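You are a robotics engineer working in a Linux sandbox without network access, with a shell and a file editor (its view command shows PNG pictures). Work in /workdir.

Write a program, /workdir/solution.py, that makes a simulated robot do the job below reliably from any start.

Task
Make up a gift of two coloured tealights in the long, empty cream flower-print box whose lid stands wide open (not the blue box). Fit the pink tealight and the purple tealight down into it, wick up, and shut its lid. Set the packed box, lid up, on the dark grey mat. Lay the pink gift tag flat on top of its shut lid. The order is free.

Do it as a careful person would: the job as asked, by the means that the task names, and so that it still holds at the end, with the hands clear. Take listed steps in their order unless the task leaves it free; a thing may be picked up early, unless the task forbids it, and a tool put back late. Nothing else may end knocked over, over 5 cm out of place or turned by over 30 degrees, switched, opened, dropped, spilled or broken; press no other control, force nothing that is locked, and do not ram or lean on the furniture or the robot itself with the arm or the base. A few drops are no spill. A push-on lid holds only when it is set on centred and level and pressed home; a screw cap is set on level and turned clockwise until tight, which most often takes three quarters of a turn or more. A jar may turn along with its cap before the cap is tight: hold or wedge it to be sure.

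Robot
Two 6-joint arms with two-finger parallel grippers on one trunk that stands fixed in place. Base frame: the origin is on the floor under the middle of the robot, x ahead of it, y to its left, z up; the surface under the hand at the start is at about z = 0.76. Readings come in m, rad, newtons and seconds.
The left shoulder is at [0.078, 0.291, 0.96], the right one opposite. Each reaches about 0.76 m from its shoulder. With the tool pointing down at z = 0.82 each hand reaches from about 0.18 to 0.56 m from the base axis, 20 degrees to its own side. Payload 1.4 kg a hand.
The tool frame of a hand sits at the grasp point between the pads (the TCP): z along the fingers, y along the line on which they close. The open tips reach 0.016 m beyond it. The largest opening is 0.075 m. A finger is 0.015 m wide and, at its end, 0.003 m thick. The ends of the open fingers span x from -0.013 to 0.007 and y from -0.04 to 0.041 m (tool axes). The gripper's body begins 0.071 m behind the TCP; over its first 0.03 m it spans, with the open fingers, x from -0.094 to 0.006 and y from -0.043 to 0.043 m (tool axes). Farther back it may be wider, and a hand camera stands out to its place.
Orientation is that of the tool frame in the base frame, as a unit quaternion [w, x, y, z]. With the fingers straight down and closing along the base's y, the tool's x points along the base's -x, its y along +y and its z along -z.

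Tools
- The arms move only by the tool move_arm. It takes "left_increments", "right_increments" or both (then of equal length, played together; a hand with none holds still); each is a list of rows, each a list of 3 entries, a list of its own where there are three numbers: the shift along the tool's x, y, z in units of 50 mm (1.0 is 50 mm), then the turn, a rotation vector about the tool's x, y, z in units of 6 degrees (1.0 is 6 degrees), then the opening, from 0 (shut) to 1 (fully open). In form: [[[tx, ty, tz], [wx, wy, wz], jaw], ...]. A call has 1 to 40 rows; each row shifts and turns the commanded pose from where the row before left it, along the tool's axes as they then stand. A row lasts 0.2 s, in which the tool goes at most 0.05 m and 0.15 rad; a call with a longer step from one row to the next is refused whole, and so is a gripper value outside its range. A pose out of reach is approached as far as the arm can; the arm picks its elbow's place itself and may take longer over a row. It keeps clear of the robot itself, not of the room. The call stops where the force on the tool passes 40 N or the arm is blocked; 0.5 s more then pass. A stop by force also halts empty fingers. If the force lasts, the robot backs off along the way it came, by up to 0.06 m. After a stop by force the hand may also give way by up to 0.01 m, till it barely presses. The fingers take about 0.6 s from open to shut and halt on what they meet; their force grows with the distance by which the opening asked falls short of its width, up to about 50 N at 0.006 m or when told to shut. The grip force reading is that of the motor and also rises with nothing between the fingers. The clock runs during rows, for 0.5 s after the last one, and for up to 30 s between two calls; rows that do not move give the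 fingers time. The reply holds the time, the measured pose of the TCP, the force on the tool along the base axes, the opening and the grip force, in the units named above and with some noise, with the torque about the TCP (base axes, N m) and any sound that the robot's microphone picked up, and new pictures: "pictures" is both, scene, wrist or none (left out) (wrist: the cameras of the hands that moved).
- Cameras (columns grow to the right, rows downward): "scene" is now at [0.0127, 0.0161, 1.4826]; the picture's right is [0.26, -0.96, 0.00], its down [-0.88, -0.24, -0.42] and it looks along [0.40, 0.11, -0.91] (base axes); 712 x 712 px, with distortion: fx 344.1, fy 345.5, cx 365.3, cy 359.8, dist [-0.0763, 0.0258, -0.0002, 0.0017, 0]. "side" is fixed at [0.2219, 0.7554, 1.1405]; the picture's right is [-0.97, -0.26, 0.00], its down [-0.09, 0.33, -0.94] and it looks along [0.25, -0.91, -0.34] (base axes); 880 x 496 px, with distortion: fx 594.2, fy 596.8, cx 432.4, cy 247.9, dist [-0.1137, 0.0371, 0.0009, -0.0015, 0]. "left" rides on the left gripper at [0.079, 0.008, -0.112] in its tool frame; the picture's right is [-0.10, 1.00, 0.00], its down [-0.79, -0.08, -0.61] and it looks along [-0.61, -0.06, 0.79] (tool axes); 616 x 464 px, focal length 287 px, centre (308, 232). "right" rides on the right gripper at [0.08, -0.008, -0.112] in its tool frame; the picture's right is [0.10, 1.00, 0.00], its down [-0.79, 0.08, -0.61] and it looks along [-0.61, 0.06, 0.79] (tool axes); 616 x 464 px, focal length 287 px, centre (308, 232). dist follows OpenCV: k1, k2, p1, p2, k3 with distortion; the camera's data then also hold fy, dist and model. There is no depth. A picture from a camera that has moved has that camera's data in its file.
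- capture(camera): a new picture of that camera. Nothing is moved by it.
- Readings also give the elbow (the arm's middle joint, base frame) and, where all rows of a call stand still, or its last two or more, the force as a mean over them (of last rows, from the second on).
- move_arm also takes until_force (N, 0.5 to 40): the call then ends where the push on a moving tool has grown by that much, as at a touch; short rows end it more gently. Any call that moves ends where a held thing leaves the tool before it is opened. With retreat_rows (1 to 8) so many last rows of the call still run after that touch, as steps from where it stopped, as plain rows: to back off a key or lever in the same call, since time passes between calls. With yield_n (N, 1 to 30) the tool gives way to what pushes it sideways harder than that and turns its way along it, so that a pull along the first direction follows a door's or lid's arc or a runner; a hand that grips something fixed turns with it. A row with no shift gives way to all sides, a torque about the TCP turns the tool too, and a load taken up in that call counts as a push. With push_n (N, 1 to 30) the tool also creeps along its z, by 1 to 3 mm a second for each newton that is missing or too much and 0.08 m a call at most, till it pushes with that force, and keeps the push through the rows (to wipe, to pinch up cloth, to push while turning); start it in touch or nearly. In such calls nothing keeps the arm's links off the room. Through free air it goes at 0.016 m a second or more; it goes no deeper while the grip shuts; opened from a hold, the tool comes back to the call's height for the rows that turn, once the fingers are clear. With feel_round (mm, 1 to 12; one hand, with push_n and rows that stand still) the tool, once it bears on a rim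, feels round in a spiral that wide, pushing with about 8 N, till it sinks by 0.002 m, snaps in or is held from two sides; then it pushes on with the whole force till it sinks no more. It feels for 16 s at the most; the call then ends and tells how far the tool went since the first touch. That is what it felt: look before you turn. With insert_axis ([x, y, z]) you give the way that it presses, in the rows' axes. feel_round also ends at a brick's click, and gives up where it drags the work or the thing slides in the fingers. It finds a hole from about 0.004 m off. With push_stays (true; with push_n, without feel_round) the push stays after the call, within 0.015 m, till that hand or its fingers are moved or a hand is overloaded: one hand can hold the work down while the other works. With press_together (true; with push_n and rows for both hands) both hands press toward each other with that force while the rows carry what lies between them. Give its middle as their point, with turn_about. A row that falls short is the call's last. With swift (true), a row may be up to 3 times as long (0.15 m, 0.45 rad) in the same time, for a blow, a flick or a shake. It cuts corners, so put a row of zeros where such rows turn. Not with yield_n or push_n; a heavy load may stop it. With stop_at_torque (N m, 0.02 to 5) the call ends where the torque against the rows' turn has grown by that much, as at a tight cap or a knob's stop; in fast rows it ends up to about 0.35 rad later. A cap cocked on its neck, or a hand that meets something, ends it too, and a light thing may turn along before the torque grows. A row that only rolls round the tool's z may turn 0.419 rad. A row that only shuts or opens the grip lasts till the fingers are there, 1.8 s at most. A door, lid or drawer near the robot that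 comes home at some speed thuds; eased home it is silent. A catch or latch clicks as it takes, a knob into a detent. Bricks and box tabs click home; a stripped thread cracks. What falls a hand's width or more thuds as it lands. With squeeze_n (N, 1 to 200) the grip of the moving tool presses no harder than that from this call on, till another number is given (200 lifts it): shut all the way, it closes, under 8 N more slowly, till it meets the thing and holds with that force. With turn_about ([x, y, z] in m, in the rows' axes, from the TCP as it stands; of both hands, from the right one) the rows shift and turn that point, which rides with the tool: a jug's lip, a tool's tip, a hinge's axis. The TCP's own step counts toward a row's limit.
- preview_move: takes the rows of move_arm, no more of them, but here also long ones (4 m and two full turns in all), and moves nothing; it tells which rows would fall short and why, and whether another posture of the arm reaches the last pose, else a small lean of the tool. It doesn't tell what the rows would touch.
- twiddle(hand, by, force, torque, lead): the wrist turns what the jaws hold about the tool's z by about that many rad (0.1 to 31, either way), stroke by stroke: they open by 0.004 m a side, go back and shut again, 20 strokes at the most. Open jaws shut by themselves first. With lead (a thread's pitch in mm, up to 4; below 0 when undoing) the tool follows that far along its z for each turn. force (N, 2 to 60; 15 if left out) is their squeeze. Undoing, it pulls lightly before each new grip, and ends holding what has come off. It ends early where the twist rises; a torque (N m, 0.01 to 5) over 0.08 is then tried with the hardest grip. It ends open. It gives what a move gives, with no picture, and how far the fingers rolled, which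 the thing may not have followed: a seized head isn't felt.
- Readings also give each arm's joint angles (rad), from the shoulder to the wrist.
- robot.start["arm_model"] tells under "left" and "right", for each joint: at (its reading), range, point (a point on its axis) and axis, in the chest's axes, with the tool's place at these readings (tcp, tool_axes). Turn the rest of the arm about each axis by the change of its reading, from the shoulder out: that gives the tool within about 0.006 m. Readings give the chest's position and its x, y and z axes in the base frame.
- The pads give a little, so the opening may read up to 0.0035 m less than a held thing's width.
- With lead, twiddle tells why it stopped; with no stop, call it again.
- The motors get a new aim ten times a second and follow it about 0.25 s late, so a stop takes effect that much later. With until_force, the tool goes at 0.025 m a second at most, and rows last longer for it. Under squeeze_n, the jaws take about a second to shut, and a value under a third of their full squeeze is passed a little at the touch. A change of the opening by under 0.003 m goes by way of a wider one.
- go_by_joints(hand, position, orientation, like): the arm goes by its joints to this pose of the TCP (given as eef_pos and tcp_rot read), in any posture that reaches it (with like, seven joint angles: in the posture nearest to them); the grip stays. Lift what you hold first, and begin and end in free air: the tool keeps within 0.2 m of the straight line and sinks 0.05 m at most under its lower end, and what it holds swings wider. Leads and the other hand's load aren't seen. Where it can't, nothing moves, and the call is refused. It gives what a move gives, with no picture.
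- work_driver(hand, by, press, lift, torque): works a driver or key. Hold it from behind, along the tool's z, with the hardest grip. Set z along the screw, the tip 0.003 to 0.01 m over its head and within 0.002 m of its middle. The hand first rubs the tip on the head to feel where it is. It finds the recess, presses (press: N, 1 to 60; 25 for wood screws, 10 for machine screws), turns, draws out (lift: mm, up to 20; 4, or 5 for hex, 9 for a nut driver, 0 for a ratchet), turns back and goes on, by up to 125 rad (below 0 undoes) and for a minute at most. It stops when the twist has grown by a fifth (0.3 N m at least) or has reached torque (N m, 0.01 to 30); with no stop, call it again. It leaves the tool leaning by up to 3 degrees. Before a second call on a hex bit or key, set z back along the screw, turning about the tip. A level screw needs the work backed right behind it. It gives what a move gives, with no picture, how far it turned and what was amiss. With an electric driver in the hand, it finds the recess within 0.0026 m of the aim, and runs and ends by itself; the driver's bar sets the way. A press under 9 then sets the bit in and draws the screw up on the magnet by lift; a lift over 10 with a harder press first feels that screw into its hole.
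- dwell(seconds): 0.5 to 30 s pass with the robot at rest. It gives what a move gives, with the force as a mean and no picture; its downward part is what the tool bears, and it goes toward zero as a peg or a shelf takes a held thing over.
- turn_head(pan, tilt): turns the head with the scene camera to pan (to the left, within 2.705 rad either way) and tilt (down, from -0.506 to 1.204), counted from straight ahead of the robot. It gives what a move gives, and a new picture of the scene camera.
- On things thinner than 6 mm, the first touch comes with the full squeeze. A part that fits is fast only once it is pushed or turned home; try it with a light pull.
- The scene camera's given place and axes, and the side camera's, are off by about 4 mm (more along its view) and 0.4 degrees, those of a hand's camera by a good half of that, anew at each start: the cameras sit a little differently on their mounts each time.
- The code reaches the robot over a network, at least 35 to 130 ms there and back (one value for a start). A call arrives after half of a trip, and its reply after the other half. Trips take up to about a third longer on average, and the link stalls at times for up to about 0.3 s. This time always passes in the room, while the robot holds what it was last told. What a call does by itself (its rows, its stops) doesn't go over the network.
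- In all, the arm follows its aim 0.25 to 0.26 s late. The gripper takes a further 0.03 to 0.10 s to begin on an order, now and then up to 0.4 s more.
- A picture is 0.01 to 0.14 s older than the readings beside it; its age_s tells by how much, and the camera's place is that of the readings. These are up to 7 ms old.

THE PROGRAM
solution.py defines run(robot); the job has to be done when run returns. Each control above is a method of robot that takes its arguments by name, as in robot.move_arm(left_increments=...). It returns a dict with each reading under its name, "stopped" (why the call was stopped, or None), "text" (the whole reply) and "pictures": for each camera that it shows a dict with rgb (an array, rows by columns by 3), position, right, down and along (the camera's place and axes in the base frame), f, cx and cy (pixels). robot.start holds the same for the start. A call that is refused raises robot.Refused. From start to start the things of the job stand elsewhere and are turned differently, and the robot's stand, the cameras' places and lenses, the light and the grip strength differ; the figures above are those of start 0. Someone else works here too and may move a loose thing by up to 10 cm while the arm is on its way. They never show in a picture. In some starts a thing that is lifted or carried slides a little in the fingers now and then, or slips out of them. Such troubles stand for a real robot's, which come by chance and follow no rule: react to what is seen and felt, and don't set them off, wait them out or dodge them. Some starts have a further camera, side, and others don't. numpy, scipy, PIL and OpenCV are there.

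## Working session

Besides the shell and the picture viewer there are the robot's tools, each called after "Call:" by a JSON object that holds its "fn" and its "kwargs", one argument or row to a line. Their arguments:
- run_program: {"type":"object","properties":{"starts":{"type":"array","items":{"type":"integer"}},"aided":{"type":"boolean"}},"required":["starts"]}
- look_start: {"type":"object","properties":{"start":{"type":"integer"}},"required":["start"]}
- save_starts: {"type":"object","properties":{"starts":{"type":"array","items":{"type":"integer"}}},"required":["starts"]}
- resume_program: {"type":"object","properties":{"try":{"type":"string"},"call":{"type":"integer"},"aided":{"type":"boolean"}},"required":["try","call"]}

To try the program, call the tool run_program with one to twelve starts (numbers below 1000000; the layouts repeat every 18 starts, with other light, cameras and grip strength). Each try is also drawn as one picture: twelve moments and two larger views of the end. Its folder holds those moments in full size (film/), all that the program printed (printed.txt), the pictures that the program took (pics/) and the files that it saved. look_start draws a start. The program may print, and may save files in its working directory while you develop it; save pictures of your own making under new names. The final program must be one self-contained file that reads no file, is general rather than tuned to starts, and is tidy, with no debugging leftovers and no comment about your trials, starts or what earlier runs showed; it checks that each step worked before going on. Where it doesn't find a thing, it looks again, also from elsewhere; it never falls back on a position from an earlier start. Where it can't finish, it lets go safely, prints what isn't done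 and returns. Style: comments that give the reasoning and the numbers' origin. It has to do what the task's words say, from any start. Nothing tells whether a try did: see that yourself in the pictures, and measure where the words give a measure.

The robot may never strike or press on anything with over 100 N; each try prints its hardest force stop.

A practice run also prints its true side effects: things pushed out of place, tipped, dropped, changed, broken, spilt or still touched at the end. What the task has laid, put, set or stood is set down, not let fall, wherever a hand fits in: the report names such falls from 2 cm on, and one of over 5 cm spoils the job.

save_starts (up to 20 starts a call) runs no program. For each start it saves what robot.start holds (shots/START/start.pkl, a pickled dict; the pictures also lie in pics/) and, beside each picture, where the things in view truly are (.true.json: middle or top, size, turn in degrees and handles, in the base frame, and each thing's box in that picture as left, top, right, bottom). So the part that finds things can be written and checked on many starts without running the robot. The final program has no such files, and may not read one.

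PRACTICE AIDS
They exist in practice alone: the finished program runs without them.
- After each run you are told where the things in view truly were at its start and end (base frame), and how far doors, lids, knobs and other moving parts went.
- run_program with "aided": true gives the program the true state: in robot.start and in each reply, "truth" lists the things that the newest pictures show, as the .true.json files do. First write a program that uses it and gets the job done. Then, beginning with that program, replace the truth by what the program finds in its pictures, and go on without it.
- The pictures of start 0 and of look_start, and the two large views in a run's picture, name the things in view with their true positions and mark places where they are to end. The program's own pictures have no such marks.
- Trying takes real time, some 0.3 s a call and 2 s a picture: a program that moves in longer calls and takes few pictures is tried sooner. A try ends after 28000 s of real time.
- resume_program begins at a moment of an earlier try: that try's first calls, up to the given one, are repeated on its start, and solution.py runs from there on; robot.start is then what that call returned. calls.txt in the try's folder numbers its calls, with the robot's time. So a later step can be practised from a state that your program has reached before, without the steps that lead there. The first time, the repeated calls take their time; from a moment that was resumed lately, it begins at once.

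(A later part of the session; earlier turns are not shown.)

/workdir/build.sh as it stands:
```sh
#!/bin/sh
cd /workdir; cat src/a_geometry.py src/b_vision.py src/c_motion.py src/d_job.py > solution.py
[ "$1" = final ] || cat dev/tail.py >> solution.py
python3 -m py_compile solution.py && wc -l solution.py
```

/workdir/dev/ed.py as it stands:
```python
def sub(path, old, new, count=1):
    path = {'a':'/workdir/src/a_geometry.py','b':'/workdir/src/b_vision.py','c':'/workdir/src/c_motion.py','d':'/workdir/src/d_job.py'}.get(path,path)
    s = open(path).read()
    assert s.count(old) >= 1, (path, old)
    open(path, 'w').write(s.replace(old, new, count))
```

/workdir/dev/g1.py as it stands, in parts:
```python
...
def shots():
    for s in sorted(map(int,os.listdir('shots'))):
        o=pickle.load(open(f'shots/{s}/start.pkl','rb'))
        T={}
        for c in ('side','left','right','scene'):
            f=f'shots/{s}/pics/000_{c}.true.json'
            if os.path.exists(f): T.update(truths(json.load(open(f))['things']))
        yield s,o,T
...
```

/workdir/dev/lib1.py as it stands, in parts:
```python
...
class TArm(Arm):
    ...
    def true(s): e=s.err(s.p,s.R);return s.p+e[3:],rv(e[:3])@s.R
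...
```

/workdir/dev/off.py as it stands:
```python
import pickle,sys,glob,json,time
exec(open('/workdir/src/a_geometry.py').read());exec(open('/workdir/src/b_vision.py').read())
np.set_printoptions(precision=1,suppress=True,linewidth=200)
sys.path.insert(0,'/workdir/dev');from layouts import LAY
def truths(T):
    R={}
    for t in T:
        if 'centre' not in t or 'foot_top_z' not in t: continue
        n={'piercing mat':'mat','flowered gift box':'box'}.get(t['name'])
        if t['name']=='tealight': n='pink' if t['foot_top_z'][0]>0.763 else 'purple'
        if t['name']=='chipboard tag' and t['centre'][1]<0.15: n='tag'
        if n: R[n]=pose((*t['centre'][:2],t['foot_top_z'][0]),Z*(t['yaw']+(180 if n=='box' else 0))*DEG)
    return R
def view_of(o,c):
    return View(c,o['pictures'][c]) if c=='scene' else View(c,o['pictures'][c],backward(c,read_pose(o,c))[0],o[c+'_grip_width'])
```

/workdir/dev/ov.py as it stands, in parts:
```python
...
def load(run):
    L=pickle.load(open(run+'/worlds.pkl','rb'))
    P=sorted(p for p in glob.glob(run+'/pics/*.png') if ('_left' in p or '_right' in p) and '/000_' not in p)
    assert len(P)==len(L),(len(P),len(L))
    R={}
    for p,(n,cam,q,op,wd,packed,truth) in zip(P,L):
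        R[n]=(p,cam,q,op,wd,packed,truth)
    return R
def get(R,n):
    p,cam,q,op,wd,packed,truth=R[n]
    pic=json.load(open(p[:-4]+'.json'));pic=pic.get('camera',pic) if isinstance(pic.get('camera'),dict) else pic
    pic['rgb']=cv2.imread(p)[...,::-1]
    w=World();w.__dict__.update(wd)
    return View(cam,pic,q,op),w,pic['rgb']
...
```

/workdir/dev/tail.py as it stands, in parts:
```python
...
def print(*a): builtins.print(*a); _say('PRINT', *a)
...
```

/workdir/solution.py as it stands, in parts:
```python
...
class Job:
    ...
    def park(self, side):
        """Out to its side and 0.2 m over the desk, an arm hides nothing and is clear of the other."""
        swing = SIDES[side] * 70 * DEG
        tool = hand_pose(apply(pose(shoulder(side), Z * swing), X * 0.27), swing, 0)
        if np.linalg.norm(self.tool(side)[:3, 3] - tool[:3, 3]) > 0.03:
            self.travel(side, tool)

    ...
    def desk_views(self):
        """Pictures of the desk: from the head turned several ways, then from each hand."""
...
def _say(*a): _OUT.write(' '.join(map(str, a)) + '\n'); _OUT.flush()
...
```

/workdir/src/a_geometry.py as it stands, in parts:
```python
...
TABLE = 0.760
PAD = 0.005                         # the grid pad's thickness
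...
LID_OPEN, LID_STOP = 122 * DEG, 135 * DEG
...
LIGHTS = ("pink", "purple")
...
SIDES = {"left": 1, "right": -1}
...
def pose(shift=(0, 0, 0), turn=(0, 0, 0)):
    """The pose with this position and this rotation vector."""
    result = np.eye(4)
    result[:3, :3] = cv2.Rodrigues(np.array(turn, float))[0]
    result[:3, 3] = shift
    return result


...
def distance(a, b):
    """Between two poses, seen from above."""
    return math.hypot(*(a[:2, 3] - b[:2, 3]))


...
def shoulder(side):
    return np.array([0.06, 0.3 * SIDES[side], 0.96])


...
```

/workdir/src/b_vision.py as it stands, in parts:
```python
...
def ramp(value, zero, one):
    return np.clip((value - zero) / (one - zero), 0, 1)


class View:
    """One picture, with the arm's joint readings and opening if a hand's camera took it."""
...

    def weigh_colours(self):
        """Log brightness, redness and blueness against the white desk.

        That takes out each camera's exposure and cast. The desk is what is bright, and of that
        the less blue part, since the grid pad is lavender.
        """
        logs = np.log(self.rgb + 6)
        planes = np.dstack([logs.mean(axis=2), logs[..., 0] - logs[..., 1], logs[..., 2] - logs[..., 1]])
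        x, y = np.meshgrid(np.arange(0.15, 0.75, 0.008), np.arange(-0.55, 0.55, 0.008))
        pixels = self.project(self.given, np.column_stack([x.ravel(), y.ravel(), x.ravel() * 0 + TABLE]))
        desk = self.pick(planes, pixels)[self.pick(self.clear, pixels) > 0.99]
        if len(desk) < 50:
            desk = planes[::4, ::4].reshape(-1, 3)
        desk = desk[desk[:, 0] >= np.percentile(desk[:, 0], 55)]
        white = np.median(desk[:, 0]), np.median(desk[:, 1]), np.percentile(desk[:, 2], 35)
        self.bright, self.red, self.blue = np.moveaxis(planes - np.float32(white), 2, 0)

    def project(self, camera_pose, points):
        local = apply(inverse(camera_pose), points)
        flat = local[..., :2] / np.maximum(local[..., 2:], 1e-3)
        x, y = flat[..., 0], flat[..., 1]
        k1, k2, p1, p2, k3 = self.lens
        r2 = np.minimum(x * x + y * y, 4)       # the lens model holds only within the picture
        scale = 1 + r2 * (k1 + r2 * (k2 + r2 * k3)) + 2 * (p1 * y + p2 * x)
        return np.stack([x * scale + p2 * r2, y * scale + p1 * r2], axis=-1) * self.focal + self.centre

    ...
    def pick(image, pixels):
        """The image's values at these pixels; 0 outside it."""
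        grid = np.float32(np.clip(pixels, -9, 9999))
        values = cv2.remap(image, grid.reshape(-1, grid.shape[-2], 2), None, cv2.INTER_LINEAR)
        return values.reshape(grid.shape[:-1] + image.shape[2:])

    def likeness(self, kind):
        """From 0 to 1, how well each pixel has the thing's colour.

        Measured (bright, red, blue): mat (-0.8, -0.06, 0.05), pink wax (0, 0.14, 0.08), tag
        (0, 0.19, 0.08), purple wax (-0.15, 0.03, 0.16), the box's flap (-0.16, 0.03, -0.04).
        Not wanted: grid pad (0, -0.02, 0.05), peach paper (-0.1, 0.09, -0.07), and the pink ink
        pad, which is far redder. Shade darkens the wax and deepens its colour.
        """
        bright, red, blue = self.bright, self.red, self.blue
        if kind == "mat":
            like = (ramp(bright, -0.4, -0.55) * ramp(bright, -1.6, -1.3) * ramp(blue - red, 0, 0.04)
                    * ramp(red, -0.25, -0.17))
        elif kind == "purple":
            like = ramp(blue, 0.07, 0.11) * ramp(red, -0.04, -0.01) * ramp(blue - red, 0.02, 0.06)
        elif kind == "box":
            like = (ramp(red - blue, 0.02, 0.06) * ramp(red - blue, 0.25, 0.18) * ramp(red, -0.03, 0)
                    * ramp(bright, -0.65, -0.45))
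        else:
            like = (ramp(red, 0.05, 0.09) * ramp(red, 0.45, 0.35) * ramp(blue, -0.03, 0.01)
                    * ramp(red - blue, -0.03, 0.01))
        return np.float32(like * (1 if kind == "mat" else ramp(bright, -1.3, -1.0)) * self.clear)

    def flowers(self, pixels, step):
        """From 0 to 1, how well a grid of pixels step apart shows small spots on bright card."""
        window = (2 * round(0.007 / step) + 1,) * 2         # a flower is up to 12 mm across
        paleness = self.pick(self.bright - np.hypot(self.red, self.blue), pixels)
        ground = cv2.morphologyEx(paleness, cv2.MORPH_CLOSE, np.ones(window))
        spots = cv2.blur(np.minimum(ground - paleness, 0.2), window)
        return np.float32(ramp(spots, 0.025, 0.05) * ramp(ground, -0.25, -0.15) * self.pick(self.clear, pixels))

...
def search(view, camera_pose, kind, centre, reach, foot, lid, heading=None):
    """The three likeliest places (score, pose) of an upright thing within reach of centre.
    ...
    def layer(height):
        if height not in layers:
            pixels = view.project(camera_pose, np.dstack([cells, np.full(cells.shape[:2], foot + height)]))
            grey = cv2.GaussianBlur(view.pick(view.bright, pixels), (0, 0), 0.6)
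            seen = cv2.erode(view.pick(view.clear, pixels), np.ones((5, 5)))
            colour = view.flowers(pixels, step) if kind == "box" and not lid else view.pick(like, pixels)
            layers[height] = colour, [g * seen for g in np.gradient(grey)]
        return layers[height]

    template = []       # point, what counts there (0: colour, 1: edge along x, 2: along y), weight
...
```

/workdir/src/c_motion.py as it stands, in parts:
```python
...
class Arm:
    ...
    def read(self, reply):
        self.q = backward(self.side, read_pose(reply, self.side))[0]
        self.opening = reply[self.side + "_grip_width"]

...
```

View /workdir/v/m.png

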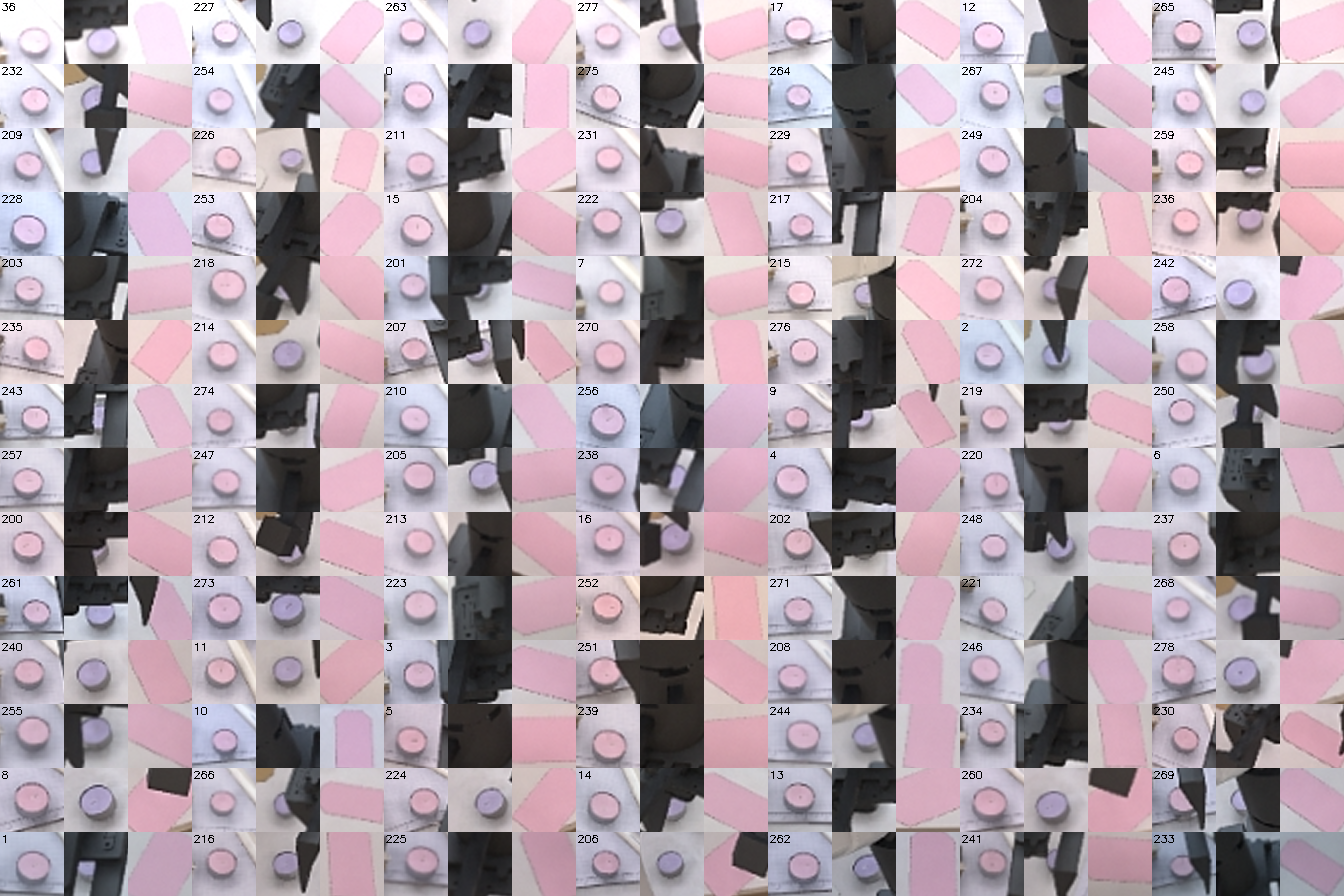

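```bash
cd /workdir && cat > /tmp/e.py <<'EOF'
exec(open('/workdir/dev/ed.py').read())
sub('b','''                    * ramp(red - blue, -0.03, 0.01))
''','''                    * ramp(red - blue, -0.03, 0.01))
            # Overexposed, pink is white with a little green missing.
            like = np.maximum(like, ramp(self.rgb[..., 0], 244, 251) * ramp(np.minimum(red, blue), 0.015, 0.03)
                              * ramp(red, 0.45, 0.35))
''')
sub('b','''            colour = view.flowers(pixels, step) if kind == "box" and not lid else view.pick(like, pixels)
''','''            colour = view.flowers(pixels, step) if kind == "box" and not lid else view.pick(like, pixels)
            if kind in LIGHTS:      # the tag's end, cut off by a finger or the frame, must not pass for a disc
                colour = np.maximum(colour, 0.5 * (1 - view.pick(view.clear, pixels)))
''')
EOF
python3 /tmp/e.py; cat > dev/g2.py <<'EOF'
# global search on the first head picture of runs, at several exposures
exec(open('/workdir/dev/off.py').read())
import os,re
LEAST={"mat": 0.6, "box": 0.68, "tag": 0.82, "pink": 0.72, "purple": 0.76}
def expose(pic,level):
    v=View('scene',pic);x,y=np.meshgrid(np.arange(0.2,0.5,0.01),np.arange(-0.3,0.3,0.01))
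    d=v.pick(v.rgb,v.project(v.given,np.dstack([x,y,x*0+TABLE]))).reshape(-1,3);g=np.percentile(d[:,1],70)
    if level is None: return v,g
    return View('scene',dict(pic,rgb=np.uint8(np.clip(pic['rgb']*(level/g),0,255)))),g
runs={}
for r in sorted(glob.glob('runs/0[23]*')): runs[int(r.split('start')[1])]=r
names=sys.argv[1].split(',');levels=[None if a=='-' else int(a) for a in sys.argv[2].split(',')]
res={}
for s,r in sorted(runs.items()):
    T={}
    for c in ('side','left','right','scene'):
        f=f'shots/{s%18}/pics/000_{c}.true.json'
        if os.path.exists(f): T.update(truths(json.load(open(f))['things']))
    if s%18==8: T.update({k:pose((*xy,z)) for k,xy,z in (('pink',(0.449,0.194),.765),('purple',(0.249,0.53),.76))})
    P=sorted(glob.glob(r+'/pics/*_scene.png'))
    if len(P)<2: continue
    p=P[1];pic=json.load(open(p[:-4]+'.json'));pic['rgb']=cv2.imread(p)[...,::-1]
    for level in levels:
        v,g=expose(pic,level)
        for n in names:
            if n not in T: continue
            F=[(sc,pl) for sc,pl in search(v,v.given,n,(0.42,0),0.62,TABLE+PAD/2,LID_OPEN) if min(distance(pl,pose(shoulder(sd))) for sd in SIDES)<0.72]
            t=max([sc for sc,pl in F if distance(pl,T[n])<0.025],default=0);rv=max([(sc,tuple(np.round(pl[:2,3],2))) for sc,pl in F if distance(pl,T[n])>=0.025],default=(0,None))
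            res.setdefault((n,level),[]).append((t,rv[0],s,rv[1]))
for k,L in res.items():
    print(k,'true low',[(s,round(t,2)) for t,_,s,_ in sorted(L)[:6]],'n below',sum(t<LEAST[k[0]] for t,*_ in L),'/',len(L),'rivals',[(s,round(r,2),*map(float,w or ())) for _,r,s,w in sorted(L,key=lambda x:-x[1])[:3]])
EOF
time python3 dev/g2.py pink,purple -,250,262,272 & (cd /workdir; python3 dev/g2.py tag,mat -,262,272 > /tmp/o2.txt); wait; cat /tmp/o2.txt
```

```text
('pink', None) true low [(36, 0.84), (35, 0.85), (42, 0.93), (7, 0.95), (32, 0.96), (45, 0.96)] n below 0 / 32 rivals [(35, 0.61, 0.72, 0.16), (36, 0.58, 0.66, 0.25), (29, 0.55, 0.58, -0.61)]
('purple', None) true low [(36, 0), (35, 0.96), (46, 0.97), (7, 0.97), (15, 0.99), (40, 0.99)] n below 1 / 32 rivals [(35, 0.51, 0.67, 0.39), (36, 0.49, 0.61, 0.48), (0, 0)]
('pink', 250) true low [(35, 0), (36, 0.68), (10, 0.74), (39, 0.84), (16, 0.84), (42, 0.86)] n below 2 / 32 rivals [(5, 0.87, 0.72, 0.26), (16, 0.85, 0.69, 0.21), (46, 0.76, 0.73, 0.26)]
('purple', 250) true low [(36, 0), (35, 0.15), (46, 0.94), (5, 0.95), (10, 0.96), (32, 0.97)] n below 2 / 32 rivals [(5, 0.57, 0.66, 0.5), (16, 0.53, 0.64, 0.44), (36, 0.49, 0.61, 0.48)]
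('pink', 262) true low [(16, 0), (35, 0), (36, 0.58), (5, 0.64), (46, 0.66), (42, 0.66)] n below 10 / 32 rivals [(45, 0.87, 0.77, 0.22), (44, 0.83, 0.36, 0.6), (33, 0.81, 0.74, 0.26)]
('purple', 262) true low [(36, 0), (35, 0.21), (5, 0.56), (32, 0.64), (46, 0.66), (45, 0.73)] n below 7 / 32 rivals [(10, 0.72, 0.47, -0.08), (46, 0.67, 0.68, 0.5), (5, 0.66, 0.66, 0.5)]
('pink', 272) true low [(36, 0), (15, 0), (35, 0), (42, 0.56), (16, 0.58), (2, 0.66)] n below 12 / 32 rivals [(35, 0.97, 0.58, 0.18), (2, 0.88, 0.62, -0.61), (9, 0.83, 0.77, 0.22)]
('purple', 272) true low [(37, 0), (40, 0), (36, 0), (45, 0), (32, 0), (5, 0)] n below 13 / 32 rivals [(10, 0.76, 0.47, -0.08), (31, 0.68, 0.66, -0.2), (5, 0.67, 0.66, 0.5)]
('tag', None) true low [(33, 0.99), (10, 1.0), (7, 1.0), (31, 1.0), (9, 1.0), (35, 1.0)] n below 0 / 32 rivals [(43, 0.76, 0.67, -0.03), (4, 0.75, 0.67, -0.02), (1, 0.75, 0.72, -0.03)]
('mat', None) true low [(44, 0.61), (26, 0.61), (8, 0.62), (16, 0.78), (39, 0.81), (3, 0.83)] n below 0 / 32 rivals [(31, 0.55, 0.29, 0.03), (4, 0.55, 0.31, 0.07), (40, 0.55, 0.3, 0.02)]
('tag', 262) true low [(16, 0), (5, 0.91), (33, 0.92), (15, 0.94), (29, 0.96), (38, 0.96)] n below 1 / 32 rivals [(42, 0.79, 0.74, -0.06), (39, 0.77, 0.71, -0.02), (8, 0.76, 0.56, 0.35)]
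('mat', 262) true low [(35, 0), (44, 0.55), (8, 0.68), (26, 0.68), (46, 0.71), (5, 0.73)] n below 2 / 32 rivals [(42, 0.55, 0.26, 0.09), (4, 0.55, 0.31, 0.07), (31, 0.54, 0.29, 0.03)]
('tag', 272) true low [(16, 0.72), (36, 0.88), (38, 0.95), (33, 0.97), (4, 0.99), (43, 1.0)] n below 1 / 32 rivals [(35, 0.87, 0.69, 0.43), (42, 0.78, 0.74, -0.06), (36, 0.77, 0.68, -0.01)]
('mat', 272) true low [(35, 0), (46, 0.36), (44, 0.55), (8, 0.68), (26, 0.69), (5, 0.71)] n below 3 / 32 rivals [(4, 0.55, 0.31, 0.07), (42, 0.55, 0.26, 0.09), (31, 0.54, 0.29, 0.03)]
real	0m20.755s
user	0m18.202s
sys	0m2.264s
```

```bash
cd /workdir && cat > dev/g3.py <<'EOF'
exec(open('/workdir/dev/g1.py').read().split("if __name__")[0])
def level(v):
    x,y=np.meshgrid(np.arange(0.2,0.6,0.01),np.arange(-0.55,0.55,0.01));px=v.project(v.given,np.dstack([x,y,x*0+TABLE]))
    d=v.pick(v.rgb,px)[v.pick(v.clear,px)>0.99]
    return np.percentile(d,70,axis=0) if len(d)>30 else np.zeros(3)
L=[(s,*[level(view_of(o,c)) for c in ('scene','left','right')]) for s,o,T in shots()]
A=np.array([[l.mean() for l in r[1:]] for r in L]);print(np.corrcoef(A.T).round(2).tolist(),np.percentile(A,[0,10,50,90,97,100],axis=0).T)
for r in sorted(L,key=lambda r:-max(l.mean() for l in r[1:]))[:12]: print(r[0],*[l.round() for l in r[1:]])
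# along one run
exec(open('/workdir/dev/ov.py').read().split("if __name__")[0].split("import os")[1])
for run in ('032_start36','029_start29','032_start47'):
    R=load('runs/'+run);print(run,[(R[n][1][0],int(level(get(R,n)[0]).mean())) for n in R][:40])
EOF
python3 dev/g3.py; python3 - <<'EOF'
exec(open('/workdir/dev/off.py').read())
ims=[]
for r,xy in (('032_start36',(0.66,0.257)),('031_start5',(0.71,0.257)),('029_start35',(0.72,0.16))):
    p=sorted(glob.glob(f'runs/{r}/pics/*_scene.png'))[1];pic=json.load(open(p[:-4]+'.json'));pic['rgb']=cv2.imread(p)[...,::-1];v=View('scene',pic)
    c=v.project(v.given,np.array([*xy,0.78]));k=3;h=70
    ims.append(cv2.warpAffine(cv2.imread(p),np.float32([[k,0,-k*(c[0]-h)],[0,k,-k*(c[1]-h)]]),(2*h*k,2*h*k),flags=cv2.INTER_CUBIC))
cv2.imwrite('v/m.png',np.hstack(ims))
EOF
```

```text
[[1.0, 0.27, 0.14], [0.27, 1.0, 0.13], [0.14, 0.13, 1.0]] [[158.3 191.  207.6 228.5 240.3 254.5]
 [152.6 178.6 198.2 218.4 228.  234.9]
 [155.7 181.3 198.4 215.4 226.7 248.4]]
36 [255. 254. 255.] [205. 202. 204.] [200. 191. 193.]
6 [204. 199. 203.] [207. 192. 188.] [254. 245. 246.]
227 [252. 243. 248.] [214. 213. 226.] [181. 174. 175.]
277 [251. 236. 237.] [240. 231. 234.] [215. 206. 209.]
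263 [246. 235. 239.] [219. 220. 224.] [204. 194. 198.]
265 [245. 234. 234.] [182. 169. 169.] [209. 197. 198.]
17 [243. 233. 234.] [191. 184. 184.] [228. 216. 216.]
15 [230. 218. 219.] [222. 212. 216.] [238. 231. 237.]
232 [237. 230. 235.] [225. 208. 208.] [202. 185. 185.]
12 [237. 227. 234.] [212. 206. 209.] [197. 194. 198.]
248 [203. 198. 204.] [244. 227. 225.] [201. 173. 164.]
275 [236. 227. 228.] [219. 212. 218.] [205. 201. 207.]
032_start36 [('l', 230), ('l', 217), ('l', 222), ('l', 225), ('l', 220), ('l', 218), ('r', 191), ('r', 196), ('r', 189), ('l', 200), ('l', 215), ('l', 223), ('l', 213), ('l', 211), ('l', 236), ('l', 235), ('l', 221), ('l', 210), ('r', 208), ('l', 228), ('l', 233), ('r', 201), ('l', 0), ('l', 209), ('l', 217), ('l', 212), ('l', 235), ('r', 188), ('r', 201), ('r', 194), ('r', 198), ('l', 0), ('l', 0), ('l', 0)]
029_start29 [('l', 239), ('l', 210), ('l', 239), ('r', 204), ('r', 206), ('r', 218), ('r', 204), ('r', 215), ('l', 206), ('l', 241), ('l', 207), ('l', 226), ('l', 229), ('r', 208), ('r', 215), ('r', 209), ('r', 198), ('r', 157), ('r', 216), ('l', 239), ('l', 222), ('l', 212), ('l', 246), ('l', 250), ('l', 214), ('l', 222), ('l', 227), ('l', 237), ('l', 214), ('l', 222), ('l', 204), ('l', 236), ('l', 220)]
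032_start47 [('l', 209), ('l', 206), ('l', 216), ('r', 172), ('r', 185), ('r', 189), ('l', 203), ('l', 174), ('l', 201), ('l', 220), ('l', 223), ('r', 190), ('r', 194), ('r', 204), ('r', 148), ('r', 148), ('r', 184), ('l', 209), ('l', 231), ('l', 193), ('l', 203), ('l', 219), ('l', 228), ('l', 190), ('l', 205), ('l', 214), ('l', 215), ('l', 197), ('l', 216), ('l', 205), ('l', 217), ('l', 201)]
```

View /workdir/v/m.png

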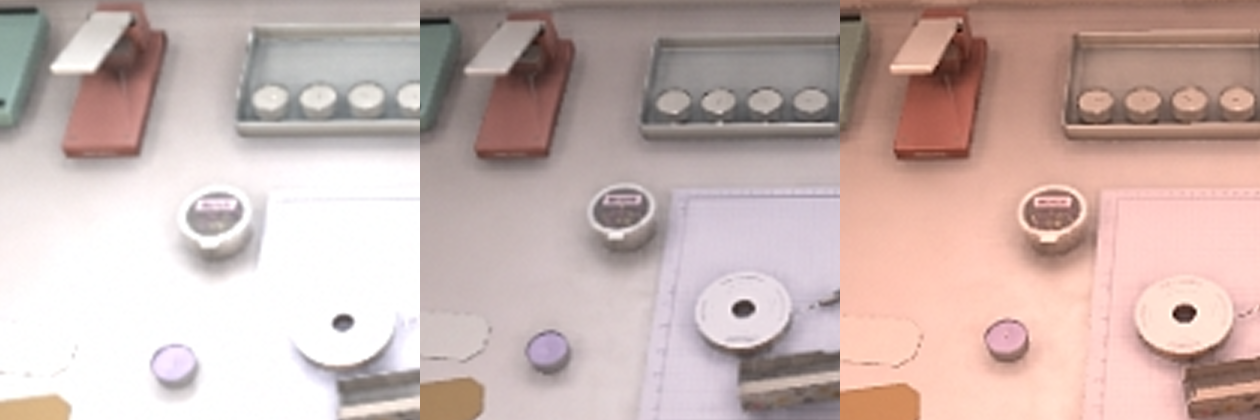

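```bash
cd /workdir && cat > /tmp/e.py <<'EOF'
exec(open('/workdir/dev/ed.py').read())
s=open('/workdir/src/b_vision.py').read()
a=s.index("    def weigh_colours(self):"); b=s.index("    def project(self, camera_pose")
s=s[:a]+'''    def weigh_colours(self):
        """Log brightness, redness and blueness against the white desk.

        That takes out each camera's exposure and cast. The desk is what is bright, and of that
        the less blue part, since the grid pad is lavender. Overexposure clips the cast away, so
        it is measured on unclipped pixels, and is taken off only as far as it can show.
        """
        logs = np.log(self.rgb + 6)
        x, y = np.meshgrid(np.arange(0.15, 0.75, 0.008), np.arange(-0.55, 0.55, 0.008))
        pixels = self.project(self.given, np.column_stack([x.ravel(), y.ravel(), x.ravel() * 0 + TABLE]))
        desk = self.pick(logs, pixels)[self.pick(self.clear, pixels) > 0.99]
        if len(desk) < 50:
            desk = logs[::4, ::4].reshape(-1, 3)
        desk = desk[np.argsort(-desk.mean(axis=1))]
        count = int(0.45 * len(desk))
        self.bright = logs.mean(axis=2) - np.median(desk[:count].mean(axis=1))
        unclipped = desk[np.argsort(desk.max(axis=1) > math.log(250 + 6), kind="stable")]
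        count = min(count, max(20, int(0.45 * (desk.max(axis=1) <= math.log(250 + 6)).sum())))
        red, _, blue = (unclipped[:count] - unclipped[:count, 1:2]).T
        headroom = math.log(255 + 6) - logs[..., 1]
        self.red, self.blue = (np.float32(logs[..., k] - logs[..., 1] - np.clip(cast, -4 * headroom, headroom))
                               for k, cast in ((0, np.median(red)), (2, np.percentile(blue, 35))))

'''+s[b:]
open('/workdir/src/b_vision.py','w').write(s)
EOF
python3 /tmp/e.py; sed -i 's/g=np.percentile(d\[:,1\],70)/g=np.percentile(d.mean(1),70)/' dev/g2.py
python3 dev/g2.py pink,purple -,255,265,275 & (cd /workdir; python3 dev/g2.py tag,mat -,255,265,275 > /tmp/o2.txt); wait; cat /tmp/o2.txt
```

```text
('pink', None) true low [(36, 0), (35, 0.73), (12, 0.91), (42, 0.92), (33, 0.93), (7, 0.95)] n below 1 / 32 rivals [(36, 0.63, 0.56, -0.62), (29, 0.55, 0.58, -0.61), (1, 0.55, 0.62, -0.62)]
('purple', None) true low [(36, 0.68), (46, 0.97), (7, 0.98), (15, 0.99), (35, 0.99), (40, 0.99)] n below 1 / 32 rivals [(0, 0), (1, 0), (2, 0)]
('pink', 255) true low [(35, 0), (36, 0), (15, 0.57), (9, 0.65), (26, 0.69), (45, 0.69)] n below 10 / 32 rivals [(8, 0.72, 0.57, 0.38), (2, 0.69, 0.62, -0.61), (36, 0.63, 0.56, -0.62)]
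('purple', 255) true low [(36, 0.68), (35, 0.87), (46, 0.98), (7, 0.99), (40, 0.99), (15, 0.99)] n below 1 / 32 rivals [(35, 0.71, 0.72, -0.14), (0, 0), (1, 0)]
('pink', 265) true low [(26, 0), (33, 0), (9, 0), (5, 0), (32, 0), (40, 0)] n below 22 / 32 rivals [(8, 0.91, 0.57, 0.38), (44, 0.78, 0.57, 0.39), (2, 0.76, 0.62, -0.61)]
('purple', 265) true low [(36, 0), (44, 0), (42, 0.76), (35, 0.81), (37, 0.85), (40, 0.88)] n below 3 / 32 rivals [(8, 0.82, 0.45, 0.19), (26, 0.81, 0.56, 0.37), (44, 0.75, 0.36, 0.6)]
('pink', 275) true low [(33, 0), (37, 0), (42, 0), (39, 0), (16, 0), (12, 0)] n below 31 / 32 rivals [(26, 0.81, 0.57, 0.38), (8, 0.79, 0.57, 0.38), (35, 0.73, 0.68, 0.44)]
('purple', 275) true low [(36, 0), (37, 0), (39, 0), (40, 0), (42, 0), (44, 0)] n below 11 / 32 rivals [(26, 0.92, 0.45, 0.2), (8, 0.86, 0.45, 0.2), (44, 0.83, 0.45, 0.2)]
('tag', None) true low [(36, 0.97), (33, 1.0), (10, 1.0), (7, 1.0), (31, 1.0), (9, 1.0)] n below 0 / 32 rivals [(43, 0.76, 0.67, -0.03), (4, 0.75, 0.67, -0.02), (1, 0.75, 0.72, -0.03)]
('mat', None) true low [(44, 0.61), (26, 0.61), (8, 0.62), (16, 0.78), (39, 0.81), (3, 0.83)] n below 0 / 32 rivals [(31, 0.55, 0.29, 0.03), (4, 0.55, 0.31, 0.07), (36, 0.55, 0.28, 0.18)]
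('tag', 255) true low [(35, 0), (36, 0.97), (33, 1.0), (9, 1.0), (46, 1.0), (8, 1.0)] n below 1 / 32 rivals [(7, 0.79, 0.68, -0.02), (44, 0.78, 0.57, 0.42), (16, 0.75, 0.68, -0.08)]
('mat', 255) true low [(44, 0.58), (26, 0.58), (8, 0.58), (16, 0.77), (39, 0.8), (3, 0.81)] n below 3 / 32 rivals [(36, 0.55, 0.28, 0.18), (41, 0.55, 0.26, 0.06), (4, 0.54, 0.31, 0.07)]
('tag', 265) true low [(36, 0), (35, 0), (44, 0.91), (33, 1.0), (8, 1.0), (31, 1.0)] n below 2 / 32 rivals [(7, 0.78, 0.69, -0.02), (35, 0.75, 0.69, 0.43), (26, 0.75, 0.56, 0.41)]
('mat', 265) true low [(26, 0.58), (44, 0.58), (8, 0.58), (16, 0.77), (39, 0.8), (3, 0.81)] n below 3 / 32 rivals [(41, 0.55, 0.26, 0.06), (36, 0.55, 0.28, 0.18), (4, 0.54, 0.31, 0.07)]
('tag', 275) true low [(8, 0), (44, 0), (26, 0), (35, 0), (46, 0), (36, 0)] n below 6 / 32 rivals [(7, 0.83, 0.68, -0.02), (16, 0.79, 0.7, -0.06), (0, 0.79, 0.69, -0.01)]
('mat', 275) true low [(44, 0.58), (8, 0.58), (26, 0.58), (16, 0.77), (39, 0.79), (3, 0.81)] n below 3 / 32 rivals [(41, 0.55, 0.26, 0.06), (31, 0.54, 0.29, 0.03), (4, 0.54, 0.31, 0.07)]
```

```bash
cd /workdir && cat > /tmp/e.py <<'EOF'
s=open('/workdir/src/b_vision.py').read()
a=s.index("    def weigh_colours(self):"); b=s.index("    def project(self, camera_pose")
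s=s[:a]+'''    def weigh_colours(self):
        """Log brightness, redness and blueness against the white desk.

        That takes out each camera's exposure and cast. The desk is what is bright, and of that
        the less blue part, since the grid pad is lavender.
        """
        logs = np.log(self.rgb + 6)
        planes = np.dstack([logs.mean(axis=2), logs[..., 0] - logs[..., 1], logs[..., 2] - logs[..., 1]])
        x, y = np.meshgrid(np.arange(0.15, 0.75, 0.008), np.arange(-0.55, 0.55, 0.008))
        pixels = self.project(self.given, np.column_stack([x.ravel(), y.ravel(), x.ravel() * 0 + TABLE]))
        desk = self.pick(planes, pixels)[self.pick(self.clear, pixels) > 0.99]
        if len(desk) < 50:
            desk = planes[::4, ::4].reshape(-1, 3)
        desk = desk[desk[:, 0] >= np.percentile(desk[:, 0], 55)]
        white = np.median(desk[:, 0]), np.median(desk[:, 1]), np.percentile(desk[:, 2], 35)
        self.bright, self.red, self.blue = np.moveaxis(planes - np.float32(white), 2, 0)
        # The desk's red at the top of its range leaves no room for anything redder.
        self.burnt = white[0] + (2 * white[1] - white[2]) / 3 > math.log(250 + 6)

'''+s[b:]
open('/workdir/src/b_vision.py','w').write(s)
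EOF
python3 /tmp/e.py; cat > dev/x_views.py <<'EOF'

def _run(robot):
    job = Job(robot)
    for side in SIDES: job.park(side)
    for view in job.desk_views(): _say('view', view.camera, view.burnt)
EOF
./build.sh; cat dev/x_views.py >> solution.py;  python3 dev/g2.py pink,purple -,245,255,265
```

```text
1676 solution.py
('pink', None) true low [(36, 0.84), (35, 0.85), (42, 0.93), (7, 0.95), (32, 0.96), (45, 0.96)] n below 0 / 32 rivals [(35, 0.61, 0.72, 0.16), (36, 0.58, 0.66, 0.25), (29, 0.55, 0.58, -0.61)]
('purple', None) true low [(36, 0), (35, 0.96), (46, 0.97), (7, 0.97), (15, 0.99), (40, 0.99)] n below 1 / 32 rivals [(35, 0.51, 0.67, 0.39), (36, 0.49, 0.61, 0.48), (0, 0)]
('pink', 245) true low [(36, 0), (35, 0), (15, 0.84), (9, 0.89), (42, 0.91), (32, 0.92)] n below 2 / 32 rivals [(35, 0.67, 0.57, -0.0), (36, 0.57, 0.6, -0.06), (1, 0.56, 0.62, -0.61)]
('purple', 245) true low [(36, 0), (35, 0.18), (46, 0.97), (7, 0.97), (15, 0.99), (32, 0.99)] n below 2 / 32 rivals [(36, 0.49, 0.61, 0.48), (35, 0.16, 0.72, -0.15), (0, 0)]
('pink', 255) true low [(35, 0), (10, 0.74), (42, 0.77), (2, 0.8), (39, 0.81), (36, 0.84)] n below 1 / 32 rivals [(5, 0.85, 0.72, 0.26), (46, 0.83, 0.73, 0.26), (16, 0.73, 0.69, 0.21)]
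('purple', 255) true low [(36, 0), (35, 0.17), (46, 0.92), (10, 0.96), (5, 0.97), (32, 0.97)] n below 2 / 32 rivals [(5, 0.54, 0.66, 0.5), (46, 0.54, 0.68, 0.49), (16, 0.5, 0.64, 0.44)]
('pink', 265) true low [(35, 0), (36, 0), (16, 0.61), (46, 0.64), (10, 0.66), (42, 0.66)] n below 10 / 32 rivals [(45, 0.88, 0.77, 0.22), (44, 0.83, 0.36, 0.6), (33, 0.81, 0.74, 0.26)]
('purple', 265) true low [(36, 0), (35, 0.16), (46, 0.68), (5, 0.72), (32, 0.74), (40, 0.78)] n below 5 / 32 rivals [(10, 0.68, 0.47, -0.08), (31, 0.66, 0.66, -0.2), (46, 0.66, 0.68, 0.54)]
```

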